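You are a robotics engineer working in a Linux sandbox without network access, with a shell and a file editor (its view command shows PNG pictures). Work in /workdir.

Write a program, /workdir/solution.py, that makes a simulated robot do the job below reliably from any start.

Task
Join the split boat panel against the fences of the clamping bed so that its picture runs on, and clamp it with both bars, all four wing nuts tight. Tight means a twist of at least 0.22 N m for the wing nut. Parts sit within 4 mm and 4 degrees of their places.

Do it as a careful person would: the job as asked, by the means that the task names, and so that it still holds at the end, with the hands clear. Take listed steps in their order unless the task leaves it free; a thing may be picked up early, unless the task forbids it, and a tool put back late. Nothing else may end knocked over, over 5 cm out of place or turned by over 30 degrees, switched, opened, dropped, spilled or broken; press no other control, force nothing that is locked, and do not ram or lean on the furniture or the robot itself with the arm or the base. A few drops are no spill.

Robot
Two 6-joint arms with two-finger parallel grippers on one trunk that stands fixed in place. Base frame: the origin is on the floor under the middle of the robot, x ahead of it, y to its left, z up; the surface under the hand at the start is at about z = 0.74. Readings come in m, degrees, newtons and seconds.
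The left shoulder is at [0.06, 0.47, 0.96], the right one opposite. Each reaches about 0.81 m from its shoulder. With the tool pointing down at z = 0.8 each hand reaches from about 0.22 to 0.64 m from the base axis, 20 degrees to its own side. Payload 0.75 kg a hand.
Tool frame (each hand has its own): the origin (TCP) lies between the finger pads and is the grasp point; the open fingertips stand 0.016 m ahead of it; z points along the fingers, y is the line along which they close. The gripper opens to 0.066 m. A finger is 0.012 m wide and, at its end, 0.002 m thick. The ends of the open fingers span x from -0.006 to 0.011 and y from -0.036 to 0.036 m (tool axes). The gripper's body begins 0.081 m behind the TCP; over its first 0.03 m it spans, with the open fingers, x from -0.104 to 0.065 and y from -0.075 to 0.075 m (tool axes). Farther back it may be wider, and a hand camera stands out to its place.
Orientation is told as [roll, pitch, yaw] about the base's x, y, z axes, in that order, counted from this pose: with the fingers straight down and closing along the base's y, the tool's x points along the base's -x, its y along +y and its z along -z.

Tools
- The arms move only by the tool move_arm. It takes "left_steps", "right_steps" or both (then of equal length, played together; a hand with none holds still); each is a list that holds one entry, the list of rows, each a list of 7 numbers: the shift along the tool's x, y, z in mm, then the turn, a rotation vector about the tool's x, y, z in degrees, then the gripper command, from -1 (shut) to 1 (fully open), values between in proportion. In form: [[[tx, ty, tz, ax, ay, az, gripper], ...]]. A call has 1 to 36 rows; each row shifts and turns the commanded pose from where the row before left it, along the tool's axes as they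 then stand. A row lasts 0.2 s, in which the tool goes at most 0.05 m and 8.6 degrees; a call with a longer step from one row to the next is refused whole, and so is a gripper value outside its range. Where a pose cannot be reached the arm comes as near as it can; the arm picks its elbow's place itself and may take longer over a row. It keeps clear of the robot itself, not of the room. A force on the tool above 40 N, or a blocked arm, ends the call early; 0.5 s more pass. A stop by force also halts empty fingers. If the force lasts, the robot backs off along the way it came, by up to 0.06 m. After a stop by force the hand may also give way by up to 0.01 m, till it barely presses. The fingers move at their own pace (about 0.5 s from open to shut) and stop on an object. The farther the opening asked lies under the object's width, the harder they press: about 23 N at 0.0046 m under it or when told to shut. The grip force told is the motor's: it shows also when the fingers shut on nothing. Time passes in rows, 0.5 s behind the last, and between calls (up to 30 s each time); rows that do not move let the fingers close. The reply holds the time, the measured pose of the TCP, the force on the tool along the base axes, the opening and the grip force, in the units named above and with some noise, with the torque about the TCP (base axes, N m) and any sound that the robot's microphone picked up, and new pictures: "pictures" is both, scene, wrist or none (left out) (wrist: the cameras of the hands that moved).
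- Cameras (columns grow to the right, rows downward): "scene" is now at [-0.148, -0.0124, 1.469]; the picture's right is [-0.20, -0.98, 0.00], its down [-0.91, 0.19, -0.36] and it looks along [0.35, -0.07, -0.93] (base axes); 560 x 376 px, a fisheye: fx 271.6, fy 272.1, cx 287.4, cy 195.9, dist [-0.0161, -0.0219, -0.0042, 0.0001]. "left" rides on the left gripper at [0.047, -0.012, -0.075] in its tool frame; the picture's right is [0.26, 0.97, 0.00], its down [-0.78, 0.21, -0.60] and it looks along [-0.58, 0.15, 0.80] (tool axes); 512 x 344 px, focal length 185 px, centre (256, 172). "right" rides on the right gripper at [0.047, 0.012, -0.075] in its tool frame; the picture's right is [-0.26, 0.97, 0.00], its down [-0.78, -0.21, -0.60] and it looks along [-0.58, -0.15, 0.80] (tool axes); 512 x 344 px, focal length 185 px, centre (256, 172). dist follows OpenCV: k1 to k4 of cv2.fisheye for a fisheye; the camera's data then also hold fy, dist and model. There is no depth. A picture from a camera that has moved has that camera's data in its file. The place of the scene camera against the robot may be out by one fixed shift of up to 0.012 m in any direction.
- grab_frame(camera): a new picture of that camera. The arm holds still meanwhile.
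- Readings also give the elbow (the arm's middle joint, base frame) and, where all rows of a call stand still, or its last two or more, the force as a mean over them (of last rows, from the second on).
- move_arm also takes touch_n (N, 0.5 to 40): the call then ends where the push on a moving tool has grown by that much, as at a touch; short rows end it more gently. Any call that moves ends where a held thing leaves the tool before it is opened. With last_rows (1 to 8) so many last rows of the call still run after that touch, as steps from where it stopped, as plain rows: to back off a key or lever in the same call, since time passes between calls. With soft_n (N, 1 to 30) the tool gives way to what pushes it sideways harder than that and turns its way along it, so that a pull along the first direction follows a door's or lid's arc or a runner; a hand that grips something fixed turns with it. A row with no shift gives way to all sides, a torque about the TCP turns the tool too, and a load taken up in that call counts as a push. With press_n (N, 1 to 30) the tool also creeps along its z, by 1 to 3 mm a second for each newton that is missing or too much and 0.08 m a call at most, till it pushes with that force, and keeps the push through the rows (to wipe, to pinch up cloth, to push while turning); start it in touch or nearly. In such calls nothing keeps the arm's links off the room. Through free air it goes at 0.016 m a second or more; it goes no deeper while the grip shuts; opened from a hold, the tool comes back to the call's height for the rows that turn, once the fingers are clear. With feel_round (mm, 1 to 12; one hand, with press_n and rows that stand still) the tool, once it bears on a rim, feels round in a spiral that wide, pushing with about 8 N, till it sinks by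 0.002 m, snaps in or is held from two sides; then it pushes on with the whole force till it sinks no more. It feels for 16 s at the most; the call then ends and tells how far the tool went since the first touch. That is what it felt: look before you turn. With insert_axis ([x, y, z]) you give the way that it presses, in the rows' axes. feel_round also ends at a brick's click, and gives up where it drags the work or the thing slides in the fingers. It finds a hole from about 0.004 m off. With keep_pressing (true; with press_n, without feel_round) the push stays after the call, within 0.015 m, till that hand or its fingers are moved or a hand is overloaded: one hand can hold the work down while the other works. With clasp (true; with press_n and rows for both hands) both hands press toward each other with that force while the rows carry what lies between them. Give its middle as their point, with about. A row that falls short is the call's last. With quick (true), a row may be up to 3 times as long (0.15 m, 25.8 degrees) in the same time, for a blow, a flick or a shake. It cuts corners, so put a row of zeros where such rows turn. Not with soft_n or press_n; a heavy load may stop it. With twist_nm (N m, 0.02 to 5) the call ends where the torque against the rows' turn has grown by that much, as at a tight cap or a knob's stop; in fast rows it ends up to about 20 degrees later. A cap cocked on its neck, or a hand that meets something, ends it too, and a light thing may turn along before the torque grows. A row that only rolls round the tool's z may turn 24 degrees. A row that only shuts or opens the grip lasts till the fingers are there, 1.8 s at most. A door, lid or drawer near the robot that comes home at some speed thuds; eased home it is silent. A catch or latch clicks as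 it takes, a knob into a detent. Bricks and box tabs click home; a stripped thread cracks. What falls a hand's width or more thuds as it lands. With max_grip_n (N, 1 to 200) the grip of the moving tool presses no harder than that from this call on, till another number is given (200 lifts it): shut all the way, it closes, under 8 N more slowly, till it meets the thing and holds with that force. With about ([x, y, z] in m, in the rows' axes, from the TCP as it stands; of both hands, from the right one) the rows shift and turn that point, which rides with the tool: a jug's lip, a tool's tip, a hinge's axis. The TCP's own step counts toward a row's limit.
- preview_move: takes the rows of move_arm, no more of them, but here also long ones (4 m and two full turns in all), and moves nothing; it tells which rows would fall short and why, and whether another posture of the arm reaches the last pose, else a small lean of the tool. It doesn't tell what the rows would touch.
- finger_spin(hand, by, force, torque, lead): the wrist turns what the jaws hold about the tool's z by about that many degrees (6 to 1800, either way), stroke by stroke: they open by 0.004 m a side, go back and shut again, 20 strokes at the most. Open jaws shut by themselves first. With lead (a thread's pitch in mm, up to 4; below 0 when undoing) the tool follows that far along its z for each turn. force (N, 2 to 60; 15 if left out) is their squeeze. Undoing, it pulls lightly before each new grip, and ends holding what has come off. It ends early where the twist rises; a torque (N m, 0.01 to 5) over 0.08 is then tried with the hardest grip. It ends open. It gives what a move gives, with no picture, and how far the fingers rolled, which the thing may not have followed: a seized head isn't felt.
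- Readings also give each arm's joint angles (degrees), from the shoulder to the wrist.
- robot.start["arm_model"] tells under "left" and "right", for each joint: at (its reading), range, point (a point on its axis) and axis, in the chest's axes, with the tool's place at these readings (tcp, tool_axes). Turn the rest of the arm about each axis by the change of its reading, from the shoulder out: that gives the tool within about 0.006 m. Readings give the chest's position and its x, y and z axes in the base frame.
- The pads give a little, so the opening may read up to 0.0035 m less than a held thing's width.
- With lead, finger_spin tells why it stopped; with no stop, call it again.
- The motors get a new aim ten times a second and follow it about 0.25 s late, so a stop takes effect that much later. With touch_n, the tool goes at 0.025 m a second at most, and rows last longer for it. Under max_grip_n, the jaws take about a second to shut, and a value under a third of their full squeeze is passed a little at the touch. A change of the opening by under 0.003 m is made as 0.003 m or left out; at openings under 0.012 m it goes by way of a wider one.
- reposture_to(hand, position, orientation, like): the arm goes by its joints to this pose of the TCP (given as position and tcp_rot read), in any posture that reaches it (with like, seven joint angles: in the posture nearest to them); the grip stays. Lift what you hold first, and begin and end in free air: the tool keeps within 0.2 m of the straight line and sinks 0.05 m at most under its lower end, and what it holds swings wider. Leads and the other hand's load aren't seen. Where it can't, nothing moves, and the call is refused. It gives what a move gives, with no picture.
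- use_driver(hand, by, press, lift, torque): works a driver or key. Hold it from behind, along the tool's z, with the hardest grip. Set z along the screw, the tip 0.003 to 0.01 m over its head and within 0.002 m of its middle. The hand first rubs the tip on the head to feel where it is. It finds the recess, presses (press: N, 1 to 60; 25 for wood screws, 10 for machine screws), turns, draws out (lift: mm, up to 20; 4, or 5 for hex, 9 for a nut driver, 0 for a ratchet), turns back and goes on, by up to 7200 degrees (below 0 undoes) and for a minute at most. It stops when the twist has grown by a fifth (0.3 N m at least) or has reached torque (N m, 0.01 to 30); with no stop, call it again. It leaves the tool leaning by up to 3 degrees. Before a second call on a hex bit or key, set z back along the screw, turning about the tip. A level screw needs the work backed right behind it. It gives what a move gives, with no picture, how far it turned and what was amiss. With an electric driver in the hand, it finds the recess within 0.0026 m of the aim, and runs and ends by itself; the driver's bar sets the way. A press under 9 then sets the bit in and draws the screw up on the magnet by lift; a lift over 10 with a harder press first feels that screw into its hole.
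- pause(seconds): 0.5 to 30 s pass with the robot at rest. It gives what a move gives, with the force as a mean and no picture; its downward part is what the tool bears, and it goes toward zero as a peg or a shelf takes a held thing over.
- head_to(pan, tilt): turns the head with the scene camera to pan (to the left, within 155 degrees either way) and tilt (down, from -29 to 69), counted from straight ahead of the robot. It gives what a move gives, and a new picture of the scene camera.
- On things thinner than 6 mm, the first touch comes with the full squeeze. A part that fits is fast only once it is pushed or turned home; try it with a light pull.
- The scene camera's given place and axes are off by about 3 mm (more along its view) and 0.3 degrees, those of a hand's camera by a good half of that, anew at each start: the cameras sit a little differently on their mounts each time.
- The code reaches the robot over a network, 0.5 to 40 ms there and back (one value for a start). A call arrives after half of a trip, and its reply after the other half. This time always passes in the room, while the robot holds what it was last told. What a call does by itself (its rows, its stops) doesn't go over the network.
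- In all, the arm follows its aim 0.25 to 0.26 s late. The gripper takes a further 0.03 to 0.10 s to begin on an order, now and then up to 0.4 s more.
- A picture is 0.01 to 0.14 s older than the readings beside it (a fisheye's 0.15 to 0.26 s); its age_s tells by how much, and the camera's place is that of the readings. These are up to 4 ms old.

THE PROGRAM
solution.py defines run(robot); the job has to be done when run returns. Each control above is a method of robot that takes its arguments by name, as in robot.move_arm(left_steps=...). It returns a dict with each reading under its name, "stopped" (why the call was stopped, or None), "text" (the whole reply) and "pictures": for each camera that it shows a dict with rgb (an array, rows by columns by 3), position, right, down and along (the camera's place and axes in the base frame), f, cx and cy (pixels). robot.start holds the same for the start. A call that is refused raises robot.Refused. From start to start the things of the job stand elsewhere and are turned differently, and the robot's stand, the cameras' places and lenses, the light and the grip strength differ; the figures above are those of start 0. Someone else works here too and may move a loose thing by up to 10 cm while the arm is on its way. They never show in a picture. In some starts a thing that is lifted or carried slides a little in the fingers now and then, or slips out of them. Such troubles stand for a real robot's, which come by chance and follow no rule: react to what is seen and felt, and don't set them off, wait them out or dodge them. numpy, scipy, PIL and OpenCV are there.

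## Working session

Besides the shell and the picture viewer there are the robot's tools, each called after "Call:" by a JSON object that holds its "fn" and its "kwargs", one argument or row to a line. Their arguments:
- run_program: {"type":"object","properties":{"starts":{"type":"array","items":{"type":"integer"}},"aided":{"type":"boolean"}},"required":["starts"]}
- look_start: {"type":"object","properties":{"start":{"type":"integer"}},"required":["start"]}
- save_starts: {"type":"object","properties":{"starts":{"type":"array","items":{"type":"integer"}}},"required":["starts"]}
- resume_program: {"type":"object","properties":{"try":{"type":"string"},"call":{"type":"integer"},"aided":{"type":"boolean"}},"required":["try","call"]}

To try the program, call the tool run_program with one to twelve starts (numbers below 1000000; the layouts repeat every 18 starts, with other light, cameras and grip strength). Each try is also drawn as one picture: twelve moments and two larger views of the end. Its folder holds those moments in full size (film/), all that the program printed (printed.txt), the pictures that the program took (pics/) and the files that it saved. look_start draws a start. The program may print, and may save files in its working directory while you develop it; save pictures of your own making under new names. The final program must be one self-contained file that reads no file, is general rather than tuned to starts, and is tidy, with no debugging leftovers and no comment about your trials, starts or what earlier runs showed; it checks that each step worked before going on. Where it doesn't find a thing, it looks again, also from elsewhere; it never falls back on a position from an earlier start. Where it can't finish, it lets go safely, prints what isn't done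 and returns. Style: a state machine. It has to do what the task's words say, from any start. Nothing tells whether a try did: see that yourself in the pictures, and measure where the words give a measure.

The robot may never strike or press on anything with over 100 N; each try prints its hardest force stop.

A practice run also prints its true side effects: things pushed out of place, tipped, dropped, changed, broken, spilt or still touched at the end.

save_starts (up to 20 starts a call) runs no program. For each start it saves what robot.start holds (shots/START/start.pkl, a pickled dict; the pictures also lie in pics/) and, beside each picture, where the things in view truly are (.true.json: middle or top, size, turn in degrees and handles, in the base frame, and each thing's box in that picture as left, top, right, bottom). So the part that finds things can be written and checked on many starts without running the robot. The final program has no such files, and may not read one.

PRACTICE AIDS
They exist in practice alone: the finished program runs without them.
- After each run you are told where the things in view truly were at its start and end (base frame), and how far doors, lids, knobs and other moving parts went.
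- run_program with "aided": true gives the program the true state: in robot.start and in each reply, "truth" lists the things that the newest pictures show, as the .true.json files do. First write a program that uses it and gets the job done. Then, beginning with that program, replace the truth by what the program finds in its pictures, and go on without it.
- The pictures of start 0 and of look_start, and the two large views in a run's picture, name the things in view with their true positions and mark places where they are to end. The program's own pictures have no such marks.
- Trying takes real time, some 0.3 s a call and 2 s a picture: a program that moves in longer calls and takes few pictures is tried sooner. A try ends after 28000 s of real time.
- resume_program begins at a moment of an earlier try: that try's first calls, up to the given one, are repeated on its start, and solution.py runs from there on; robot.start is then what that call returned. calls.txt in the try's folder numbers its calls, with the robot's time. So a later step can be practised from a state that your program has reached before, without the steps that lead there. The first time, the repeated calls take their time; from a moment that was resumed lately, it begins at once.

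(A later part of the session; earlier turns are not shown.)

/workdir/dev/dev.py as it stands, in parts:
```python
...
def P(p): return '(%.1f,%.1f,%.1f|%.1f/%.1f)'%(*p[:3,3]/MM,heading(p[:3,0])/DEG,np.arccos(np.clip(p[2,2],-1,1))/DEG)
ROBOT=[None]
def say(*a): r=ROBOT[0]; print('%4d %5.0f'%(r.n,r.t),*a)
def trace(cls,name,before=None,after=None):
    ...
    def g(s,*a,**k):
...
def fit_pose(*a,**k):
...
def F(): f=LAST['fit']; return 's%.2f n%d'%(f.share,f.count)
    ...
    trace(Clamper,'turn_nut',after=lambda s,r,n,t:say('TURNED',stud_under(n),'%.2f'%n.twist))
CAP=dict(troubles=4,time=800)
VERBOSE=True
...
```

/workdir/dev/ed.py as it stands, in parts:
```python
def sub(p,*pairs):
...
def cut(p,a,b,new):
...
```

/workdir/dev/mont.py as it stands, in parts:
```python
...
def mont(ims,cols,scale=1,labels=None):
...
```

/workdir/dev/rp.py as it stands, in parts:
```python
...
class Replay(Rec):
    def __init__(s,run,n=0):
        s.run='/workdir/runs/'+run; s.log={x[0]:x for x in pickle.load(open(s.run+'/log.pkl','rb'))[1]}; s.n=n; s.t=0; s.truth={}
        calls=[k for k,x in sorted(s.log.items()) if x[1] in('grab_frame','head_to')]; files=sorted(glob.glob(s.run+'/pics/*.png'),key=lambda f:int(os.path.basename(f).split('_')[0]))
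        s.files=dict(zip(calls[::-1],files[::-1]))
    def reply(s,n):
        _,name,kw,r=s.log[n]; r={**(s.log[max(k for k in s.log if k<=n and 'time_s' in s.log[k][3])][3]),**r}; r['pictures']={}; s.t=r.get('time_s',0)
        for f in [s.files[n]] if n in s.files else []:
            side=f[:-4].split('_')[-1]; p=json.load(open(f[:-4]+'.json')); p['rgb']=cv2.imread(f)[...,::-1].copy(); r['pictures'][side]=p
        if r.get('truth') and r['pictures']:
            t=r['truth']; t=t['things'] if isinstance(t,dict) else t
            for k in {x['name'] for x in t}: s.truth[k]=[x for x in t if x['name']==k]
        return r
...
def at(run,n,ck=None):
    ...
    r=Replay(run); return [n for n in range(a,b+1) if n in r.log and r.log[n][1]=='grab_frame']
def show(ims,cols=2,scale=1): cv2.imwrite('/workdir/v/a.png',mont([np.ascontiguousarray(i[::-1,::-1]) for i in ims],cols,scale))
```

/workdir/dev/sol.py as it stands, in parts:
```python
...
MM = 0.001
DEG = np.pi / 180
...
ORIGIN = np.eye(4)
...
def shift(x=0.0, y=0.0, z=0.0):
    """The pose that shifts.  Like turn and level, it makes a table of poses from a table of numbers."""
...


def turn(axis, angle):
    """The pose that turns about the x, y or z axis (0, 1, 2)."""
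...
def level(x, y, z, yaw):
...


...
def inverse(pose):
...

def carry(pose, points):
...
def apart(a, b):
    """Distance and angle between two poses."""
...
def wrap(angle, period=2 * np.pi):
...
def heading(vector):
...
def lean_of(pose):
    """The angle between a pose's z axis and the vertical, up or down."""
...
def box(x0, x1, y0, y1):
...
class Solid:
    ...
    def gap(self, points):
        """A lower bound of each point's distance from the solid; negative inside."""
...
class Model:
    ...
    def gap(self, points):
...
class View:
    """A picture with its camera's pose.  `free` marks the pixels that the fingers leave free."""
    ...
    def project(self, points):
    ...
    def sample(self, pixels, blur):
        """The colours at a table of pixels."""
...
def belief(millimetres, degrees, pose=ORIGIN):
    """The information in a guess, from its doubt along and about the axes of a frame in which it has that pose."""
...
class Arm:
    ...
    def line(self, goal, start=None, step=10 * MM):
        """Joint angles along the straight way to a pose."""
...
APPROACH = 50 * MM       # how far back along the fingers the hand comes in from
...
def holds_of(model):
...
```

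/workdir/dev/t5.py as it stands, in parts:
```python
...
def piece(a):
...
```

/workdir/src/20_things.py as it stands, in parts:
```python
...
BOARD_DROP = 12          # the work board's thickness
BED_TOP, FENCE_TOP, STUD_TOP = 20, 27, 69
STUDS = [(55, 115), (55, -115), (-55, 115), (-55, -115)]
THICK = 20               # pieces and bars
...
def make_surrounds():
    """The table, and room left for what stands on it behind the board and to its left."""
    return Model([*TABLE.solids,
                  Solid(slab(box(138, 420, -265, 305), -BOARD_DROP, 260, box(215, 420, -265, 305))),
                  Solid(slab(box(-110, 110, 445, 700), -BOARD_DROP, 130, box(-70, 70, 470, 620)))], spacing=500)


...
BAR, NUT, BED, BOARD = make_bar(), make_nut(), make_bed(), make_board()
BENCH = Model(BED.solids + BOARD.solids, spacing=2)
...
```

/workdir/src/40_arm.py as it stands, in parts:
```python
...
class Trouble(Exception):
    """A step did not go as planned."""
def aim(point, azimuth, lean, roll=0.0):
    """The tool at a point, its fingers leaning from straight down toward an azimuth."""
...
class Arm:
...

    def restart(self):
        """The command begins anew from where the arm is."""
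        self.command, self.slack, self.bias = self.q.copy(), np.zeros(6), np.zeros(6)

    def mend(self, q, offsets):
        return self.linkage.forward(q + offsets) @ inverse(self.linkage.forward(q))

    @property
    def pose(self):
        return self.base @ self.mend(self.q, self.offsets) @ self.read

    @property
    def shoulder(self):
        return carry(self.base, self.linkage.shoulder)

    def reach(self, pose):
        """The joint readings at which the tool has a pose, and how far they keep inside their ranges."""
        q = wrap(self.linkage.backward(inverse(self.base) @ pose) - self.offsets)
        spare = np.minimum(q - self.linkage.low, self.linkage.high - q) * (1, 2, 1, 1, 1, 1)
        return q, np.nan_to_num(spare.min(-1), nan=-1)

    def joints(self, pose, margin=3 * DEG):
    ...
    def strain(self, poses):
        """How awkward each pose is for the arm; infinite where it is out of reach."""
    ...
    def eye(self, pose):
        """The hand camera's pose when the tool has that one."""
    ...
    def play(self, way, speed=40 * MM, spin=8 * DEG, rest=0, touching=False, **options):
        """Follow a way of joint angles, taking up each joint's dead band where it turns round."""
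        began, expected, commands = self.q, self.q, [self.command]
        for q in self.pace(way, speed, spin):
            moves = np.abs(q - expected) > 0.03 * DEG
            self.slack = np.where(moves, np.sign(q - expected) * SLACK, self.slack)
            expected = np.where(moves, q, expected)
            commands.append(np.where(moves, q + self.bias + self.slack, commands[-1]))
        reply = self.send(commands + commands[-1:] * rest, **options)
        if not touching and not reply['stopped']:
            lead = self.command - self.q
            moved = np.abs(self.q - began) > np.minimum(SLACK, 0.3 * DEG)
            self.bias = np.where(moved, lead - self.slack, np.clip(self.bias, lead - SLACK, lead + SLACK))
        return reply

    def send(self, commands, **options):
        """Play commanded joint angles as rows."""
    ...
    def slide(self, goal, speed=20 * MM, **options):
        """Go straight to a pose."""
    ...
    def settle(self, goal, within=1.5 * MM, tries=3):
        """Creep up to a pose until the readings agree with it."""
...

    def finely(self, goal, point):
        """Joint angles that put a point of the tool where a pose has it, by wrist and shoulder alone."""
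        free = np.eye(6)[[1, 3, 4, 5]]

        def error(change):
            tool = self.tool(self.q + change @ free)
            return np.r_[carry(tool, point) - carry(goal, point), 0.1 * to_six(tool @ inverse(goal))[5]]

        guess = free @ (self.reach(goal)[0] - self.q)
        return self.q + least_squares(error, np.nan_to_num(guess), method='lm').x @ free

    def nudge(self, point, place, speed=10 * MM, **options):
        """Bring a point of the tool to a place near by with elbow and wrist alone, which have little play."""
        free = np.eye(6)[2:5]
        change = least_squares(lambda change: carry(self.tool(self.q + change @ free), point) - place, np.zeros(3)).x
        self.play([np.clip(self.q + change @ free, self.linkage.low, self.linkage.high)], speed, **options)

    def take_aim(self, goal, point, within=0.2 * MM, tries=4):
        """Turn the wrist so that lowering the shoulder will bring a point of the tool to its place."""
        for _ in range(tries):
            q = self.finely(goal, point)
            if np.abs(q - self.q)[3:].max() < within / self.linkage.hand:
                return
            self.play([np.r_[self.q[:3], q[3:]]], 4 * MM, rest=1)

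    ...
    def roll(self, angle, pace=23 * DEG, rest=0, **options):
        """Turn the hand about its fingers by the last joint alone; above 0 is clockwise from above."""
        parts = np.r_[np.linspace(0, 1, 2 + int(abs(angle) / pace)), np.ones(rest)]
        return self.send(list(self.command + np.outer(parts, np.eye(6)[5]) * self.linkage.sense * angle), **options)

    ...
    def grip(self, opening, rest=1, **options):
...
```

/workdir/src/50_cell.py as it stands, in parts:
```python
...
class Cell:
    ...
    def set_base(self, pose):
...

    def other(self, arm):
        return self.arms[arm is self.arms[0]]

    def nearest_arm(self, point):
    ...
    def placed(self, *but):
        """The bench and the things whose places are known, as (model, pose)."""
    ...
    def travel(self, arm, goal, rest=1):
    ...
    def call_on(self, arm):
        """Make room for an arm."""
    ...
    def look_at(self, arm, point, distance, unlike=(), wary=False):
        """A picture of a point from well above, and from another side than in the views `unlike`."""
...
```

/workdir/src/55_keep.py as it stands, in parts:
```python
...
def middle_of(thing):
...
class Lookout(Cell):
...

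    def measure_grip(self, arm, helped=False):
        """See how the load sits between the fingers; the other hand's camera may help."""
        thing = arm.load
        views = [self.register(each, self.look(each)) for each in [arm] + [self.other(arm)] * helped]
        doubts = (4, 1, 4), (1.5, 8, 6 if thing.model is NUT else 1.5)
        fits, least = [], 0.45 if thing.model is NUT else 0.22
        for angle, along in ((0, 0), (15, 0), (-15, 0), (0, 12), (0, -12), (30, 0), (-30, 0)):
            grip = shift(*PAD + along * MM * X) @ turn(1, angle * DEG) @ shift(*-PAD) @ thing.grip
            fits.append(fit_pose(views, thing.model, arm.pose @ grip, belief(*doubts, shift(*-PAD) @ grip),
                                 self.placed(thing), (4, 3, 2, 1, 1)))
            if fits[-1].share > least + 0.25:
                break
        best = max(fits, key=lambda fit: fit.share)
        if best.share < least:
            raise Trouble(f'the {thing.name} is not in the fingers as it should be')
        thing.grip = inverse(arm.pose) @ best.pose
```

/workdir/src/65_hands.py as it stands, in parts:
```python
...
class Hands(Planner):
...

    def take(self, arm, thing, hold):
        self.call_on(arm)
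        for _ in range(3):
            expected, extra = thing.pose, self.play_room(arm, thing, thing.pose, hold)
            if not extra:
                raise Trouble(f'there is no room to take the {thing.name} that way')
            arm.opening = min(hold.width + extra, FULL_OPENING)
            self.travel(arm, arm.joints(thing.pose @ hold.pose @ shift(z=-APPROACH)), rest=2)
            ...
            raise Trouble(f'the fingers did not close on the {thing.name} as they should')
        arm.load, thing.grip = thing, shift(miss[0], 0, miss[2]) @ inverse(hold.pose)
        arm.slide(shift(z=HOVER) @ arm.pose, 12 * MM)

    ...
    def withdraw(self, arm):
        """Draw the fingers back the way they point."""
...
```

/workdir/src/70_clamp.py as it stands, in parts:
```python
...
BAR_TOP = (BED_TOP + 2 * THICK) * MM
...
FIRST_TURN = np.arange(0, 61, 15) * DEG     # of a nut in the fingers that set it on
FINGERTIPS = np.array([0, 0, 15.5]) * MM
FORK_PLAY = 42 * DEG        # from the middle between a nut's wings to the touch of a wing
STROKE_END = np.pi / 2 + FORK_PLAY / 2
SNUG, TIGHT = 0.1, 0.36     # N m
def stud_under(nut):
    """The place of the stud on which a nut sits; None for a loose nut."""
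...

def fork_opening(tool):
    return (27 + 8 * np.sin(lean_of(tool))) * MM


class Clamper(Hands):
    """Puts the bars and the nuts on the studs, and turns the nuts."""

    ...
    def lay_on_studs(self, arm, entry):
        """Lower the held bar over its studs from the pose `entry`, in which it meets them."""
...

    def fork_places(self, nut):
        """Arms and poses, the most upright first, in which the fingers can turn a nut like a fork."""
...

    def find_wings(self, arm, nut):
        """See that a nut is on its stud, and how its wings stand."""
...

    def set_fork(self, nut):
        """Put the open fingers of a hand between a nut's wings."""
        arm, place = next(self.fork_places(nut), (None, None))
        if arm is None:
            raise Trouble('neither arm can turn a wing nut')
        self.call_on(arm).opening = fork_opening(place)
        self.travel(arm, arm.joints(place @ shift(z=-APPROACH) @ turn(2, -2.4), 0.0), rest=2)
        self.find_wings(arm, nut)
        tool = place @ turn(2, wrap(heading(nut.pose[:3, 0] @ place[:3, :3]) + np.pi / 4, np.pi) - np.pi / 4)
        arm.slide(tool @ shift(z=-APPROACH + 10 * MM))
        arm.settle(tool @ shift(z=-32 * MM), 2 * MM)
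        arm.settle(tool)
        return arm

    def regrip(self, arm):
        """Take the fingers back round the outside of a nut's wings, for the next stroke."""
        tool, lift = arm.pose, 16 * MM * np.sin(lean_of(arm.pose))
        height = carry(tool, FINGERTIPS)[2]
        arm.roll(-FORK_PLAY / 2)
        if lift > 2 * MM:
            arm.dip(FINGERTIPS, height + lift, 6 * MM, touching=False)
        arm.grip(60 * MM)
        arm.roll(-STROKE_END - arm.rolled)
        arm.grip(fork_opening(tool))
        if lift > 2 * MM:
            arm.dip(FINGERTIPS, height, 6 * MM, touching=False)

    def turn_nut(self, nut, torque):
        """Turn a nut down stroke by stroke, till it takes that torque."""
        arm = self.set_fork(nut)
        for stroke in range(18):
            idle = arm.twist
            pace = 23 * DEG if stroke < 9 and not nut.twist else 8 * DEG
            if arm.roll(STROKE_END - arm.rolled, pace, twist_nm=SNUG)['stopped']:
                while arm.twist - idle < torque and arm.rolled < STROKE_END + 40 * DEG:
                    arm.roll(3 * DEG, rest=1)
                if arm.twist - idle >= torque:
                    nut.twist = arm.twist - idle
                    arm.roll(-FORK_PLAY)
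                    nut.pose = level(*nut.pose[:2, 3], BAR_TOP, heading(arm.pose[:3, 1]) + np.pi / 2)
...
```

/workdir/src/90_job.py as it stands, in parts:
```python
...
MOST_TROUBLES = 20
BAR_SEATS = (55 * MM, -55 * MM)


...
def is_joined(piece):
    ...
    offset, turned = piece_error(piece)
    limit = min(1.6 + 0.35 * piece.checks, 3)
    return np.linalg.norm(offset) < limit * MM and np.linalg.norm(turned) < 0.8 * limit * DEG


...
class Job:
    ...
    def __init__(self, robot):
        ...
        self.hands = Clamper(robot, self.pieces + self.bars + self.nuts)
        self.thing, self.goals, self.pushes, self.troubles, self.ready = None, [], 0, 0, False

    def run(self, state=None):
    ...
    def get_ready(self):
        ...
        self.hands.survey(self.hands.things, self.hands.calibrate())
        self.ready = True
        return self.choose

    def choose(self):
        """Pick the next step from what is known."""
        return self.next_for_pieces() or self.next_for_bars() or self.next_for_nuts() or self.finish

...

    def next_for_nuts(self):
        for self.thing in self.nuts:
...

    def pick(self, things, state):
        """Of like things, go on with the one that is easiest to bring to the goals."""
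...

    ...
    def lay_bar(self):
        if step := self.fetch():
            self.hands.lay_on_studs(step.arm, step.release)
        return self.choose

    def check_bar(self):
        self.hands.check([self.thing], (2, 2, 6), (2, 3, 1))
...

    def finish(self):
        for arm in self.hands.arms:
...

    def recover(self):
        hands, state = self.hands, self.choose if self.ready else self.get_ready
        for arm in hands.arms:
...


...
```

```bash
cd /workdir/dev; ls ../shots | tr '\n' ' '; ls -d ../runs/01[89]*; cat > q4.py <<'E'
from rp import *
ims=[]
for run in sorted(glob.glob('/workdir/runs/01[89]_*'))[:8]:
    run=os.path.basename(run)
    try:
        job=at(run,min(int(os.path.basename(f)[1:-3]) for f in glob.glob('/workdir/runs/'+run+'/c*.ck')))
    except Exception as e: print(run,e); continue
    r=ROBOT[0]; n=[k for k,x in sorted(r.log.items()) if x[1]=='head_to'][0]
    v=View(r.reply(n)['pictures']['scene']); v.pose=job.hands.base@v.pose
    xs,ys=np.meshgrid(np.arange(.35,-.45,-.003),np.arange(.8,-.8,-.003),indexing='ij')
    pts=np.stack([xs,ys,np.full_like(xs,-.012)],-1)
    im=v.sample(v.project(pts),.5).astype(np.uint8)[...,::-1].copy()
    for x in (-.18,-.28): cv2.line(im,(0,int((.35-x)/.003)),(20,int((.35-x)/.003)),(0,255,0),1)
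    cv2.putText(im,run+' '+str((inverse(job.hands.base)[:2,3]*1000).round()),(5,15),0,.5,(255,255,255)); ims.append(im)
cv2.imwrite('/workdir/v/a.png',mont(ims,2))
E
python3 q4.py
```

```text
0 1 10 11 12 13 14 15 16 17 2 3 4 5 6 7 8 9 ../runs/018_start18
../runs/018_start21
../runs/018_start23
../runs/018_start26
../runs/019_start36
../runs/019_start37
../runs/019_start39
../runs/019_start40
../runs/019_start41
../runs/019_start48
```

View /workdir/v/a.png

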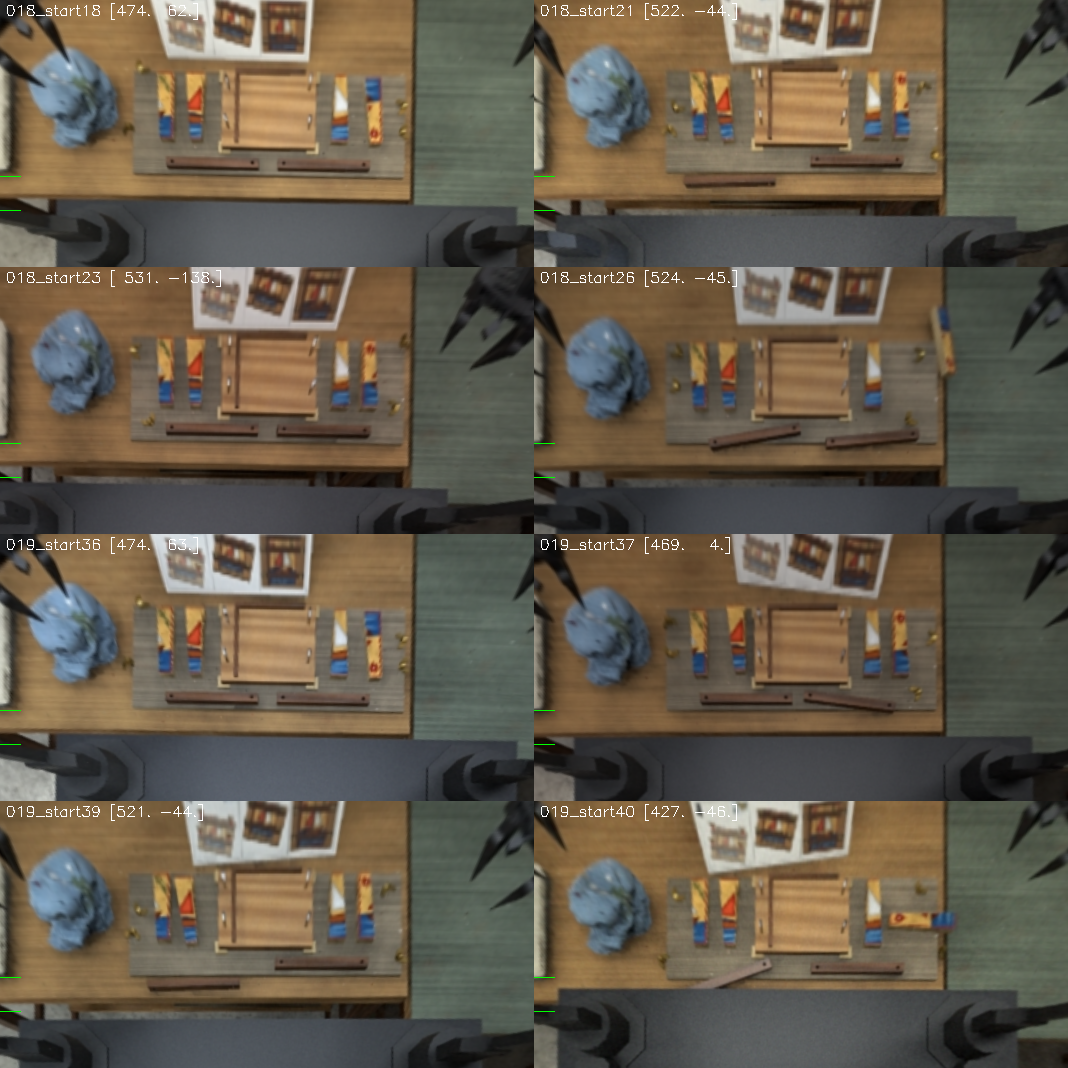

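```bash
cd /workdir; cat layouts.txt | cut -c1-420
```

```text
--- 0 [0.3541, 0.3037, 1.0502] [0.3522, -0.0302, 0.9662] [-11.8, 68.8]
   blue work t-shirt [0.482, 0.602, 0.784]
   clamp leaflet  [0.736, 0.15, 0.873] -91.0 0 [0.74, 1.005] 
   clamp work boa [0.443, 0.055, 0.749] -90.0 0 [0.74, 0.759] 
   clamping bar   [0.318, -0.105, 0.762] -90.0 0 [0.752, 0.772] 
   clamping bar   [0.318, 0.215, 0.762] -90.0 0 [0.752, 0.772] 
   clamping bed   [0.473, 0.055, 0.786] -90.0 0 [0.752, 0.821] 
   red sail piece [0.478, 0.266, 0.762] -90.0 0 [0.752, 0.772] 
   sprig piece    [0.478, 0.352, 0.762] -90.0 0 [0.752, 0.772] 
   sun piece      [0.474, -0.245, 0.762] 92.0 0 [0.752, 0.772] 
   white sail pie [0.478, -0.15, 0.762] -90.0 0 [0.752, 0.772] 
   wing nut       [0.421, -0.339, 0.761] 8.0 90 [0.752, 0.77] 
   wing nut       [0.425, 0.469, 0.749] -86.0 90 [0.734, 0.765] 
   wing nut       [0.493, -0.329, 0.761] -166.0 90 [0.752, 0.77] 
   wing nut       [0.594, 0.426, 0.761] 48.0 90 [0.752, 0.77] 
--- 1 [0.3712, 0.2483, 1.0064] [0.2794, -0.0786, 1.0651] [-22.7, 68.8]
   blue work t-shirt [0.482, 0.552, 0.784]
   clamp work boa [0.443, 0.005, 0.749] -90.0 0 [0.74, 0.759] 
   clamping bar   [0.31, -0.134, 0.762] 83.0 0 [0.752, 0.772] 
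   clamping bar   [0.318, 0.165, 0.762] -90.0 0 [0.752, 0.772] 
   clamping bed   [0.473, 0.005, 0.786] -90.0 0 [0.752, 0.821] 
   red sail piece [0.491, 0.189, 0.762] -88.0 0 [0.752, 0.772] 
   sprig piece    [0.478, 0.302, 0.762] -90.0 0 [0.752, 0.772] 
   sun piece      [0.478, -0.283, 0.762] -90.0 0 [0.752, 0.772] 
   white sail pie [0.478, -0.2, 0.762] -90.0 0 [0.752, 0.772] 
   wing nut       [0.336, -0.33, 0.761] -153.0 90 [0.752, 0.77] 
   wing nut       [0.457, 0.386, 0.761] 77.0 90 [0.752, 0.77] 
   wing nut       [0.543, 0.39, 0.761] -70.0 90 [0.752, 0.77] 
--- 2 [0.3773, 0.2716, 1.0096] [0.3501, -0.0506, 0.9974] [21.6, 58.8]
   blue work t-shirt [0.482, 0.603, 0.784]
   clamp leaflet  [0.737, 0.006, 0.873] -90.0 0 [0.74, 1.005] 
   clamp work boa [0.443, 0.055, 0.749] -90.0 0 [0.74, 0.759] 
   clamping bar   [0.301, 0.331, 0.762] 98.0 0 [0.752, 0.772] 
   clamping bar   [0.318, -0.105, 0.762] -90.0 0 [0.752, 0.772] 
   clamping bed   [0.473, 0.055, 0.786] -90.0 0 [0.752, 0.821] 
   red sail piece [0.478, 0.266, 0.762] -90.0 0 [0.752, 0.772] 
   sprig piece    [0.478, 0.352, 0.762] -90.0 0 [0.752, 0.772] 
   sun piece      [0.573, -0.347, 0.762] -172.0 0 [0.752, 0.772] 
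   white sail pie [0.478, -0.15, 0.762] -90.0 0 [0.752, 0.772] 
   wing nut       [0.397, 0.462, 0.752] 1.0 73 [0.74, 0.764] 
   wing nut       [0.413, -0.31, 0.764] -90.0 0 [0.752, 0.776] 
   wing nut       [0.473, -0.318, 0.761] 123.0 90 [0.752, 0.77] 
--- 3 [0.3217, 0.1483, 1.018] [0.329, -0.1309, 1.0312] [9.8, 39.2]
   clamp work boa [0.493, -0.045, 0.749] -90.0 0 [0.74, 0.759] 
   clamping bar   [0.314, 0.164, 0.753] -89.0 90 [0.74, 0.766] 
   clamping bar   [0.368, -0.205, 0.762] -90.0 0 [0.752, 0.772] 
   clamping bed   [0.523, -0.045, 0.786] -90.0 0 [0.752, 0.821] 
   red sail piece [0.518, 0.179, 0.762] -84.0 0 [0.752, 0.772] 
   sprig piece    [0.528, 0.252, 0.762] -90.0 0 [0.752, 0.772] 
   sun piece      [0.528, -0.334, 0.762] -90.0 0 [0.752, 0.772] 
   white sail pie [0.528, -0.25, 0.762] -90.0 0 [0.752, 0.772] 
   wing nut       [0.391, -0.437, 0.761] 23.0 90 [0.752, 0.77] 
   wing nut       [0.455, 0.339, 0.761] -100.0 90 [0.752, 0.77] 
   wing nut       [0.527, 0.318, 0.761] 57.0 90 [0.752, 0.77] 
   wing nut       [0.583, -0.398, 0.761] -63.0 90 [0.752, 0.77] 
--- 4 [0.322, 0.1487, 1.0473] [0.3806, -0.1736, 0.9958] [11.3, 42.4]
   clamp leaflet  [0.686, 0.038, 0.873] -83.0 0 [0.74, 1.005] 
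   clamp work boa [0.393, -0.045, 0.749] -90.0 0 [0.74, 0.759] 
   clamping bar   [0.238, 0.171, 0.761] 108.0 12 [0.74, 0.782] 
   clamping bar   [0.268, -0.205, 0.762] -90.0 0 [0.752, 0.772] 
   clamping bed   [0.423, -0.045, 0.786] -90.0 0 [0.752, 0.821] 
   red sail piece [0.428, 0.166, 0.762] -90.0 0 [0.752, 0.772] 
   sprig piece    [0.428, 0.252, 0.762] -90.0 0 [0.752, 0.772] 
   sun piece      [0.407, -0.391, 0.762] -3.0 0 [0.752, 0.772] 
   white sail pie [0.428, -0.25, 0.762] -90.0 0 [0.752, 0.772] 
   wing nut       [0.297, 0.364, 0.75] -39.0 87 [0.733, 0.767] 
   wing nut       [0.329, -0.463, 0.747] -20.0 126 [0.73, 0.764] 
   wing nut       [0.483, 0.321, 0.761] 44.0 90 [0.752, 0.77] 
   wing nut       [0.504, -0.391, 0.761] 51.0 90 [0.752, 0.77] 
--- 5 [0.3465, 0.0751, 1.0295] [0.3363, -0.2489, 1.061] [8.0, 51.2]
   blue work t-shirt [0.532, 0.403, 0.784]
   clamp work boa [0.494, -0.145, 0.749] -90.0 0 [0.74, 0.759] 
   clamping bar   [0.368, -0.305, 0.762] -90.0 0 [0.752, 0.772] 
   clamping bar   [0.368, 0.015, 0.762] -90.0 0 [0.752, 0.772] 
   clamping bed   [0.523, -0.145, 0.786] -90.0 0 [0.752, 0.821] 
   red sail piece [0.528, 0.066, 0.762] -90.0 0 [0.752, 0.772] 
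   sprig piece    [0.528, 0.152, 0.762] -90.0 0 [0.752, 0.772] 
   sun piece      [0.528, -0.433, 0.762] -90.0 0 [0.752, 0.772] 
   white sail pie [0.528, -0.35, 0.762] -90.0 0 [0.752, 0.772] 
   wing nut       [0.393, 0.198, 0.761] 129.0 90 [0.752, 0.77] 
   wing nut       [0.441, -0.506, 0.761] -177.0 90 [0.752, 0.77] 
   wing nut       [0.591, 0.239, 0.761] -5.0 90 [0.752, 0.77] 
   wing nut       [0.63, -0.538, 0.761] 28.0 90 [0.752, 0.77] 
--- 6 [0.3225, 0.147, 1.0652] [0.2698, -0.1083, 1.0824] [-11.9, 32.5]
   clamp work boa [0.493, -0.045, 0.749] -90.0 0 [0.74, 0.759] 
   clamping bar   [0.333, 0.159, 0.76] 104.0 13 [0.74, 0.78] 
   clamping bar   [0.368, -0.205, 0.762] -90.0 0 [0.752, 0.772] 
   clamping bed   [0.523, -0.045, 0.786] -90.0 0 [0.752, 0.821] 
   red sail piece [0.497, 0.172, 0.762] -99.0 0 [0.752, 0.772] 
   sprig piece    [0.528, 0.252, 0.762] -90.0 0 [0.752, 0.772] 
   sun piece      [0.528, -0.334, 0.762] -90.0 0 [0.752, 0.772] 
   white sail pie [0.528, -0.25, 0.762] -90.0 0 [0.752, 0.772] 
   wing nut       [0.43, -0.452, 0.75] -157.0 86 [0.733, 0.767] 
   wing nut       [0.468, 0.364, 0.75] -12.0 89 [0.733, 0.766] 
   wing nut       [0.531, -0.44, 0.761] -123.0 90 [0.752, 0.77] 
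   wing nut       [0.571, 0.379, 0.748] 111.0 118 [0.734, 0.761] 
--- 7 [0.3477, 0.2333, 1.0446] [0.3425, -0.0885, 1.0165] [-8.9, 64.0]
   blue work t-shirt [0.532, 0.552, 0.784]
   clamp work boa [0.493, 0.005, 0.749] -90.0 0 [0.74, 0.759] 
   clamping bar   [0.314, 0.161, 0.753] 91.0 90 [0.74, 0.766] 
   clamping bar   [0.368, -0.155, 0.762] -90.0 0 [0.752, 0.772] 
   clamping bed   [0.523, 0.005, 0.786] -90.0 0 [0.752, 0.821] 
   red sail piece [0.528, 0.216, 0.762] -90.0 0 [0.752, 0.772] 
   sprig piece    [0.528, 0.302, 0.762] -90.0 0 [0.752, 0.772] 
   sun piece      [0.528, -0.283, 0.762] -90.0 0 [0.752, 0.772] 
   white sail pie [0.528, -0.2, 0.762] -90.0 0 [0.752, 0.772] 
   wing nut       [0.416, 0.399, 0.761] -48.0 90 [0.752, 0.77] 
   wing nut       [0.431, -0.379, 0.761] 111.0 90 [0.752, 0.77] 
   wing nut       [0.627, 0.359, 0.761] 106.0 90 [0.752, 0.77] 
   wing nut       [0.657, -0.371, 0.75] -149.0 89 [0.733, 0.766] 
--- 8 [0.3315, 0.1251, 0.9989] [0.3275, -0.134, 1.0055] [3.0, 49.1]
   clamp work boa [0.493, -0.045, 0.749] -90.0 0 [0.74, 0.759] 
   clamping bar   [0.346, -0.248, 0.762] 95.0 0 [0.752, 0.772] 
   clamping bar   [0.354, 0.09, 0.762] -80.0 0 [0.752, 0.772] 
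   clamping bed   [0.523, -0.045, 0.786] -90.0 0 [0.752, 0.821] 
   red sail piece [0.528, 0.166, 0.762] -90.0 0 [0.752, 0.772] 
   sprig piece    [0.528, 0.252, 0.762] -90.0 0 [0.752, 0.772] 
   sun piece      [0.632, -0.458, 0.758] 97.0 22 [0.74, 0.776] 
   white sail pie [0.528, -0.25, 0.762] -90.0 0 [0.752, 0.772] 
   wing nut       [0.406, -0.361, 0.761] 30.0 90 [0.752, 0.77] 
   wing nut       [0.604, 0.317, 0.761] 150.0 90 [0.752, 0.77] 
--- 9 [0.3333, 0.7124, 1.0666] [0.3638, -0.2063, 1.0068] [-11.0, 47.1]
   clamp work boa [0.593, -0.095, 0.749] -90.0 0 [0.74, 0.759] 
   clamping bar   [0.458, 0.042, 0.762] 78.0 0 [0.752, 0.772] 
   clamping bar   [0.468, -0.255, 0.762] -90.0 0 [0.752, 0.772] 
   clamping bed   [0.623, -0.095, 0.786] -90.0 0 [0.752, 0.821] 
   folded work t- [0.613, 0.796, 0.769] -89.0 0 [0.76, 0.779] 
   folded work t- [0.63, 0.801, 0.749] -91.0 0 [0.736, 0.762] 
   red sail piece [0.628, 0.116, 0.762] -90.0 0 [0.752, 0.772] 
   sprig piece    [0.688, 0.23, 0.762] -84.0 0 [0.752, 0.772] 
   sun piece      [0.628, -0.384, 0.762] -90.0 0 [0.752, 0.772] 
   white sail pie [0.628, -0.3, 0.762] -90.0 0 [0.752, 0.772] 
   wing nut       [0.619, -0.452, 0.761] 36.0 90 [0.752, 0.77] 
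--- 10 [0.3203, 0.1513, 1.026] [0.3283, -0.134, 1.0553] [5.8, 68.8]
   clamp work boa [0.494, -0.045, 0.749] -90.0 0 [0.74, 0.759] 
   clamping bar   [0.331, 0.156, 0.759] -97.0 18 [0.74, 0.778] 
   clamping bar   [0.368, -0.205, 0.762] -90.0 0 [0.752, 0.772] 
   clamping bed   [0.523, -0.045, 0.786] -90.0 0 [0.752, 0.821] 
   red sail piece [0.528, 0.166, 0.762] -90.0 0 [0.752, 0.772] 
   sprig piece    [0.528, 0.252, 0.762] -90.0 0 [0.752, 0.772] 
   sun piece      [0.528, -0.333, 0.762] -90.0 0 [0.752, 0.772] 
   white sail pie [0.506, -0.26, 0.762] -91.0 0 [0.752, 0.772] 
   wing nut       [0.427, 0.315, 0.761] -15.0 90 [0.752, 0.77] 
   wing nut       [0.48, -0.411, 0.761] 4.0 90 [0.752, 0.77] 
   wing nut       [0.594, 0.34, 0.761] 75.0 90 [0.752, 0.77] 
   wing nut       [0.642, -0.394, 0.761] 174.0 90 [0.752, 0.77] 
--- 11 [0.3148, 0.1635, 1.0537] [0.3482, -0.0637, 0.9666] [-7.8, 68.8]
   clamp work boa [0.543, 0.005, 0.749] -90.0 0 [0.74, 0.759] 
   clamping bar   [0.397, 0.14, 0.762] -90.0 0 [0.752, 0.772] 
   clamping bar   [0.418, -0.155, 0.762] -90.0 0 [0.752, 0.772] 
   clamping bed   [0.573, 0.005, 0.786] -90.0 0 [0.752, 0.821] 
   red sail piece [0.596, 0.201, 0.762] 88.0 0 [0.752, 0.772] 
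   sprig piece    [0.578, 0.302, 0.762] -90.0 0 [0.752, 0.772] 
   sun piece      [0.578, -0.283, 0.762] -90.0 0 [0.752, 0.772] 
   white sail pie [0.569, -0.204, 0.762] 85.0 0 [0.752, 0.772] 
   wing nut       [0.542, 0.381, 0.761] 115.0 90 [0.752, 0.77] 
   wing nut       [0.548, -0.364, 0.761] -38.0 90 [0.752, 0.77] 
   wing nut       [0.613, 0.389, 0.761] 138.0 90 [0.752, 0.77] 
--- 12 [0.3371, 0.1065, 1.0045] [0.3575, -0.2172, 1.064] [-26.5, 65.8]
   blue work t-shirt [0.482, 0.452, 0.784]
   clamp leaflet  [0.72, -0.131, 0.873] -92.0 0 [0.74, 1.005] 
   clamp work boa [0.443, -0.095, 0.749] -90.0 0 [0.74, 0.759] 
   clamping bar   [0.267, -0.314, 0.753] -90.0 90 [0.74, 0.766] 
   clamping bar   [0.318, 0.065, 0.762] -90.0 0 [0.752, 0.772] 
   clamping bed   [0.473, -0.095, 0.786] -90.0 0 [0.752, 0.821] 
   red sail piece [0.478, 0.116, 0.762] -90.0 0 [0.752, 0.772] 
   sprig piece    [0.583, 0.195, 0.762] 80.0 0 [0.752, 0.772] 
   sun piece      [0.478, -0.383, 0.762] -90.0 0 [0.752, 0.772] 
   white sail pie [0.444, -0.309, 0.762] -99.0 0 [0.752, 0.772] 
   wing nut       [0.431, 0.242, 0.761] 72.0 90 [0.752, 0.77] 
   wing nut       [0.451, -0.502, 0.75] 158.0 87 [0.733, 0.767] 
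   wing nut       [0.532, -0.477, 0.761] -128.0 90 [0.752, 0.77] 
   wing nut       [0.589, 0.27, 0.761] 126.0 90 [0.752, 0.77] 
--- 13 [0.3419, 0.0916, 1.0019] [0.3039, -0.1829, 1.0911] [1.4, 29.2]
   blue work t-shirt [0.532, 0.402, 0.784]
   clamp work boa [0.493, -0.145, 0.749] -90.0 0 [0.74, 0.759] 
   clamping bar   [0.368, -0.305, 0.762] -90.0 0 [0.752, 0.772] 
   clamping bar   [0.368, 0.015, 0.762] -90.0 0 [0.752, 0.772] 
   clamping bed   [0.523, -0.145, 0.786] -90.0 0 [0.752, 0.821] 
   red sail piece [0.493, 0.075, 0.762] 82.0 0 [0.752, 0.772] 
   sprig piece    [0.528, 0.152, 0.762] -90.0 0 [0.752, 0.772] 
   sun piece      [0.528, -0.433, 0.762] -90.0 0 [0.752, 0.772] 
   white sail pie [0.528, -0.35, 0.762] -90.0 0 [0.752, 0.772] 
   wing nut       [0.445, -0.558, 0.749] -85.0 90 [0.731, 0.767] 
   wing nut       [0.499, 0.219, 0.761] -108.0 90 [0.752, 0.77] 
   wing nut       [0.617, 0.224, 0.761] -106.0 90 [0.752, 0.77] 
--- 14 [0.3853, 0.1612, 0.9671] [0.3957, -0.1329, 0.9667] [-14.1, 36.8]
   blue work t-shirt [0.532, 0.502, 0.784]
   clamp leaflet  [0.799, -0.091, 0.873] -82.0 0 [0.74, 1.005] 
   clamp work boa [0.493, -0.045, 0.749] -90.0 0 [0.74, 0.759] 
   clamping bar   [0.314, 0.175, 0.753] 90.0 90 [0.74, 0.766] 
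   clamping bar   [0.339, -0.253, 0.761] 76.0 15 [0.74, 0.782] 
   clamping bed   [0.523, -0.045, 0.786] -90.0 0 [0.752, 0.821] 
   red sail piece [0.537, 0.146, 0.762] -91.0 0 [0.752, 0.772] 
   sprig piece    [0.535, 0.222, 0.762] 93.0 0 [0.752, 0.772] 
   sun piece      [0.528, -0.333, 0.762] -90.0 0 [0.752, 0.772] 
   white sail pie [0.528, -0.25, 0.762] -90.0 0 [0.752, 0.772] 
   wing nut       [0.415, 0.347, 0.761] -48.0 90 [0.752, 0.77] 
   wing nut       [0.463, -0.41, 0.764] -90.0 0 [0.752, 0.776] 
   wing nut       [0.514, -0.437, 0.761] 21.0 90 [0.752, 0.77] 
   wing nut       [0.531, 0.338, 0.761] 101.0 90 [0.752, 0.77] 
--- 15 [0.2854, 0.0531, 1.0579] [0.4356, -0.3335, 1.0535] [10.1, 59.4]
   clamp leaflet  [0.742, -0.125, 0.873] -82.0 0 [0.74, 1.005] 
   clamp work boa [0.443, -0.145, 0.749] -90.0 0 [0.74, 0.759] 
   clamping bar   [0.318, -0.305, 0.762] -90.0 0 [0.752, 0.772] 
   clamping bar   [0.319, 0.087, 0.762] 91.0 0 [0.752, 0.772] 
   clamping bed   [0.473, -0.145, 0.786] -90.0 0 [0.752, 0.821] 
   red sail piece [0.478, 0.066, 0.762] -90.0 0 [0.752, 0.772] 
   sprig piece    [0.576, 0.172, 0.762] -108.0 0 [0.752, 0.772] 
   sun piece      [0.585, -0.505, 0.762] 4.0 0 [0.752, 0.772] 
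   white sail pie [0.421, -0.395, 0.762] 23.0 0 [0.752, 0.772] 
   wing nut       [0.401, 0.218, 0.761] -31.0 90 [0.752, 0.77] 
   wing nut       [0.412, -0.535, 0.761] -179.0 90 [0.752, 0.77] 
   wing nut       [0.532, -0.367, 0.761] 41.0 90 [0.752, 0.77] 
--- 16 [0.3295, 0.1313, 1.0158] [0.3091, -0.1739, 1.0974] [-4.7, 54.0]
   blue work t-shirt [0.532, 0.453, 0.784]
   clamp work boa [0.494, -0.095, 0.749] -90.0 0 [0.74, 0.759] 
   clamping bar   [0.317, -0.235, 0.753] 89.0 90 [0.74, 0.766] 
   clamping bar   [0.368, 0.065, 0.762] -90.0 0 [0.752, 0.772] 
   clamping bed   [0.523, -0.095, 0.786] -90.0 0 [0.752, 0.821] 
   red sail piece [0.528, 0.116, 0.762] -90.0 0 [0.752, 0.772] 
   sprig piece    [0.528, 0.202, 0.762] -90.0 0 [0.752, 0.772] 
   sun piece      [0.58, -0.4, 0.762] 90.0 0 [0.752, 0.772] 
   white sail pie [0.517, -0.331, 0.762] -85.0 0 [0.752, 0.772] 
   wing nut       [0.41, -0.445, 0.761] 54.0 90 [0.752, 0.77] 
   wing nut       [0.487, 0.278, 0.761] -157.0 90 [0.752, 0.77] 
   wing nut       [0.546, 0.329, 0.749] -35.0 90 [0.74, 0.758] 
--- 17 [0.2793, 0.0793, 1.0525] [0.3483, -0.2317, 1.0747] [-28.9, 57.9]
   clamp work boa [0.494, -0.145, 0.749] -90.0 0 [0.74, 0.759] 
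   clamping bar   [0.327, 0.041, 0.758] 98.0 15 [0.74, 0.776] 
   clamping bar   [0.368, -0.305, 0.762] -90.0 0 [0.752, 0.772] 
   clamping bed   [0.523, -0.145, 0.786] -90.0 0 [0.752, 0.821] 
   red sail piece [0.541, 0.066, 0.762] 83.0 0 [0.752, 0.772] 
   sprig piece    [0.528, 0.152, 0.762] -90.0 0 [0.752, 0.772] 
   sun piece      [0.528, -0.433, 0.762] -90.0 0 [0.752, 0.772] 
   white sail pie [0.528, -0.35, 0.762] -90.0 0 [0.752, 0.772] 
   wing nut       [0.407, 0.231, 0.761] 55.0 90 [0.752, 0.77] 
   wing nut       [0.489, -0.493, 0.761] -104.0 90 [0.752, 0.77] 
   wing nut       [0.615, 0.272, 0.748] 147.0 118 [0.734, 0.761] 
```

```bash
cd /workdir/dev; cp -r ../src ../src_bak2; cat > e2.py <<'E'
from ed import *
cut('40_arm.py','    def nudge(self','    def take_aim(self','')
sub('40_arm.py',('''    def finely(self''','''    def haul(self, goal):
        """Drag what the fingers hold toward a pose, the command running ahead as far as it must; then ease off."""
        way = self.line(goal, step=15 * MM)
        for q in way + way[-1:] * 4:
            if apart(self.pose, goal)[0] > 5 * MM:
                if self.send(np.linspace(self.command, self.command + q - self.q, 4))['stopped']:
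                    break
        self.send(np.linspace(self.command, self.q + self.bias, 5))
        self.slack = np.zeros(6)

    def finely(self'''),
('''commands = self.q, self.q, [self.command]''','''commands = self.q, self.q, [self.command]'''),
('''self.send(list(self.command + np.outer(parts, np.eye(6)[5]) * self.linkage.sense * angle), **options)''','''self.send(self.command + np.outer(parts, np.eye(6)[5]) * self.linkage.sense * angle, **options)'''))
sub('20_things.py',('''STUDS = [(55, 115), (55, -115), (-55, 115), (-55, -115)]''','''NEAR, FAR = -55, 55      # the bars' places
STUDS = [(x, y) for x in (NEAR, FAR) for y in (115, -115)]'''),
('''box(-110, 110, 445, 700), -BOARD_DROP, 130, box(-70, 70, 470, 620)''','''box(-110, 260, 445, 700), -BOARD_DROP, 130, box(-70, 220, 470, 620)'''))
sub('65_hands.py',('''    def take(self, arm, thing, hold):
''','''    def grasp(self, arm, thing, hold):
'''),
('''        arm.load, thing.grip = thing, shift(miss[0], 0, miss[2]) @ inverse(hold.pose)
''','''        thing.grip = shift(miss[0], 0, miss[2]) @ inverse(hold.pose)

    def take(self, arm, thing, hold):
        self.grasp(arm, thing, hold)
        arm.load = thing
'''))
sub('55_keep.py',('''    def measure_grip(self''','''    def follow_bench(self, motion):
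        """Note that the work board has slid; what lies beside it on the table has stayed behind."""
        back = inverse(level(*motion[:2, 3], 0, heading(motion[:3, 0])))
        self.set_base(back @ self.base)
        for thing in self.things:
            if thing.pose is not None and BOARD.gap(middle_of(thing) * (1, 1, 0)) > 0:
                thing.pose = back @ thing.pose

    def check_bench(self):
        """See where the bench stands now."""
        view = self.look_at(self.call_on(self.nearest_arm(np.zeros(3))), np.zeros(3), 0.25)
        fit = fit_pose([view], BENCH, ORIGIN, belief((20, 20, 1), (0.3, 0.3, 4)), self.placed()[1:], (7, 5, 3, 2, 1, 1))
        if fit.share < 0.35:
            raise Trouble('the bed is not where it should be')
        self.follow_bench(fit.pose)

    def measure_grip(self'''))
sub('50_cell.py',('''    def other(self, arm):''','''    @property
    def bed_distance(self):
        """How far ahead of the robot the bed stands."""
        return inverse(self.base)[0, 3]

    def other(self, arm):'''))
cut('70_clamp.py','def fork_opening','class Clamper','''def fork_pose(arm, stud, lean):
    """The tool over a stud, leaning away from the shoulder, with the fingertips beside the nut."""
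    wings = np.r_[np.multiply(stud, MM), BAR_TOP + 19 * MM]
    tool = aim(wings, heading(wings - arm.shoulder), lean)
    return tool @ shift(z=(14 * MM - 22 * MM * np.sin(lean)) / np.cos(lean) - FINGERTIPS[2])


''')
cut('70_clamp.py','    def fork_places','    def find_wings','''    def fork_place(self, stud):
        """The arm and the pose, as upright as may be, in which the fingers can turn a nut like a fork."""
        for lean, arm in itertools.product(np.arange(0, 31, 2) * DEG, sorted(
                self.arms, key=lambda arm: np.linalg.norm(arm.shoulder[:2] / MM - stud))):
            tool = fork_pose(arm, stud, lean)
            if arm.joints(tool, 10 * DEG) is not None and arm.joints(tool @ shift(z=-APPROACH)) is not None:
                return arm, tool
        return None

    def overreach(self, x, lean):
        """How much nearer the board has to come for the hands to lean no more than that over the studs at x."""
        for distance in range(0, 300, 5):
            places = [self.fork_place((x - distance, y)) for _, y in STUDS[:2]]
            if all(place and lean_of(place[1]) <= lean for place in places):
                break
        return distance * MM

    def slide_board(self, bar, distance):
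        """Take a bar that is on its studs by its middle, and slide the work board away from the robot with it."""
        motion = shift(*self.base[:3, 0] * distance)
        options = [(max(arm.strain(pose @ hold.pose) for pose in (bar.pose, motion @ bar.pose)), arm, hold)
                   for arm in self.arms for hold in holds_of(BAR) if hold.firm and not hold.cost]
        _, arm, hold = min(options, key=lambda option: option[0])
        self.grasp(arm, bar, hold)
        start = arm.pose
        arm.haul(motion @ start)
        self.follow_bench(arm.pose @ inverse(start))
        arm.grip(hold.width + 16 * MM)
        self.withdraw(arm)
        self.check_bench()

''')
cut('70_clamp.py','    def set_fork',None,'''    def set_fork(self, nut):
        """Put the open fingers of a hand between a nut's wings."""
        if not (found := self.fork_place(stud_under(nut))):
            raise Trouble('neither arm can turn a wing nut')
        arm, place = found
        self.call_on(arm).opening = FORK_OPENING
        self.travel(arm, arm.joints(place @ shift(z=-APPROACH) @ turn(2, -135 * DEG), 0.0), rest=2)
        self.find_wings(arm, nut)
        tool = place @ turn(2, wrap(heading(nut.pose[:3, 0] @ place[:3, :3]) + np.pi / 3, np.pi) - np.pi / 3)
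        arm.slide(tool @ shift(z=-APPROACH + 10 * MM))
        arm.settle(tool @ shift(z=-32 * MM), 2 * MM)
        arm.settle(tool)
        return arm

    def regrip(self, arm):
        """Take the fingers back round the outside of a nut's wings, for the next stroke."""
        arm.opening = 56 * MM
        arm.roll(-STROKE_END - arm.rolled)
        arm.grip(FORK_OPENING)

    def turn_nut(self, nut, torque):
        """Turn a nut down stroke by stroke, till it takes that torque."""
        arm = self.set_fork(nut)
        for stroke in range(18):
            idle = arm.twist
            pace = 23 * DEG if stroke < 9 and not nut.twist else 8 * DEG
            if arm.roll(STROKE_END - arm.rolled, pace, twist_nm=SNUG)['stopped']:
                while arm.twist - idle < torque and arm.rolled < STROKE_END + 40 * DEG:
                    arm.roll(3 * DEG, rest=1)
                if arm.twist - idle >= torque:
                    nut.twist = arm.twist - idle
                    arm.roll(-FORK_PLAY)
                    nut.pose = level(*nut.pose[:2, 3], BAR_TOP, heading(arm.pose[:3, 1]) + np.pi / 2)
                    return self.withdraw(arm)
            self.regrip(arm)
        raise Trouble('a wing nut does not come tight')


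''')
sub('70_clamp.py',('''FORK_PLAY = 42''','''FORK_OPENING = 28 * MM
FORK_PLAY = 42'''))
sub('90_job.py',('''BAR_SEATS = (55 * MM, -55 * MM)
''','''BAR_SEATS = (FAR * MM, NEAR * MM)
MOST_DRAW, LEAST_BED_DISTANCE = 0.15, 0.425     # for the board to stay on the table and clear of the robot
'''),
('''min(1.6 + 0.35 * piece.checks, 3)''','''min(1.9 + 0.3 * piece.checks, 3.3)'''),
('''        self.thing, self.goals, self.pushes, self.troubles, self.ready = None, [], 0, 0, False
''','''        self.thing, self.goals, self.pushes, self.troubles = None, [], 0, 0
        self.bed_distance = None    # as it was found
'''),
('''        self.ready = True
''','''        self.bed_distance = self.hands.bed_distance
'''),
('self.choose if self.ready else','self.choose if self.bed_distance else'),
('''or self.next_for_nuts() or self.finish''','''or self.next_for_nuts(NEAR) \\
            or self.next_for_nuts(FAR) or self.next_for_board() or self.finish'''))
cut('90_job.py','    def next_for_nuts','    def pick','''    def next_for_nuts(self, x):
        """The nuts of one bar are both run down before either is tightened."""
        pair = [nut for nut in self.nuts if stud_under(nut) and stud_under(nut)[0] == x]
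        if len(pair) == 2 and all(nut.twist >= TIGHT for nut in pair):
            return None
        if self.hands.overreach(x, 11 * DEG) and self.room_to_draw() > 15 * MM:
            return self.draw_board
        for _, y in STUDS[:2]:
            if (x, y) not in map(stud_under, pair):
                self.goals = [(level(x * MM, y * MM, STUD_TOP * MM, yaw * DEG - FIRST_TURN), 0) for yaw in range(0, 360, 15)]
                loose = [nut for nut in self.nuts if not stud_under(nut)]
                return self.pick([nut for nut in loose if nut.known and nut.pose[1, 3] * y > 0] or loose, self.put_nut)
        self.thing, mate = sorted(pair, key=lambda nut: nut.twist)
        return self.tighten_nut if mate.twist else self.run_nut_down

    def next_for_board(self):
        return self.return_board if abs(self.bed_distance - self.hands.bed_distance) > 20 * MM else None

    def room_to_draw(self):
        """How much nearer the work board may come."""
        return self.hands.bed_distance - max(self.bed_distance - MOST_DRAW, LEAST_BED_DISTANCE)

    def near_bar(self):
        return min(self.bars, key=lambda bar: bar.pose[0, 3])

''')
sub('90_job.py',('''    def finish(self):''','''    def draw_board(self):
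        """Draw the work nearer, so that the hands can stand upright over the far studs."""
        self.hands.slide_board(self.near_bar(), -min(self.hands.overreach(FAR, 5 * DEG), self.room_to_draw()))
        self.unsettle()
        return self.choose

    def return_board(self):
        self.hands.slide_board(self.near_bar(), self.bed_distance - 4 * MM - self.hands.bed_distance)
        return self.choose

    def unsettle(self):
        """The loose things have to be looked at again."""
        clamped = any(nut.twist for nut in self.nuts)
        for thing in self.nuts if clamped else self.nuts + self.pieces:
            thing.close = False

    def finish(self):'''),
('''            self.hands.lay_on_studs(step.arm, step.release)
''','''            self.hands.lay_on_studs(step.arm, step.release)
            if self.near_bar() is self.thing:
                self.unsettle()
'''))
E
python3 e2.py && sh build.sh; cat >> dev.py <<'E'
E
python3 - <<'E'
s=open('/workdir/dev/dev.py').read()
s=s.replace("CAP=dict(","""    trace(Lookout,'follow_bench',after=lambda s,r,m:say('  bench moved',P(m),F(),'now',inverse(s.base)[:2,3]/MM,getattr(ROBOT[0],'truth',{}).get('clamping bed',[{}])[0].get('centre')))
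    trace(Arm,'haul',after=lambda s,r,g:say('  hauled',s.side,(s.pose[:3,3]-g[:3,3])/MM,'lean %d'%(lean_of(s.pose)/DEG)))
CAP=dict(""",1) if 'follow_bench' not in s else s
open('/workdir/dev/dev.py','w').write(s)
E
grep -n "CAP=dict" -B3 dev.py | cut -c1-80; python3 - <<'E'
from rp import *
job=at('021_start41',339); h=job.hands
for x in(NEAR,FAR):
    for y in (115,-115):
        a,t=h.fork_place((x,y)); print(x,y,a.side,lean_of(t)/DEG,a.joints(t)/DEG,carry(t,FINGERTIPS)/MM)
    print(h.overreach(x,11*DEG),h.overreach(x,5*DEG))
E
```

```text
58-    trace(Clamper,'turn_nut',after=lambda s,r,n,t:say('TURNED',stud_under(n),
59-    trace(Lookout,'follow_bench',after=lambda s,r,m:say('  bench moved',P(m),
60-    trace(Arm,'haul',after=lambda s,r,g:say('  hauled',s.side,(s.pose[:3,3]-g
61:CAP=dict(troubles=4,time=800)
-55 115 right 6.000000000000026 [46.1  59.49 35.6   0.86 82.11 -4.48] [-54.15 115.89  67.3 ]
-55 -115 right 0.0 [26.4  32.01 88.14  0.85 63.11 -4.56] [ -55. -115.   65.]
0.0 0.005
55 115 right 27.999999999999993 [39.48 61.49 34.75  0.87 58.98 -4.49] [ 56.5  116.25  75.33]
55 -115 right 0.0 [21.44 53.27 48.12  0.82 81.89 -4.49] [  55. -115.   65.]
0.085 0.115
```

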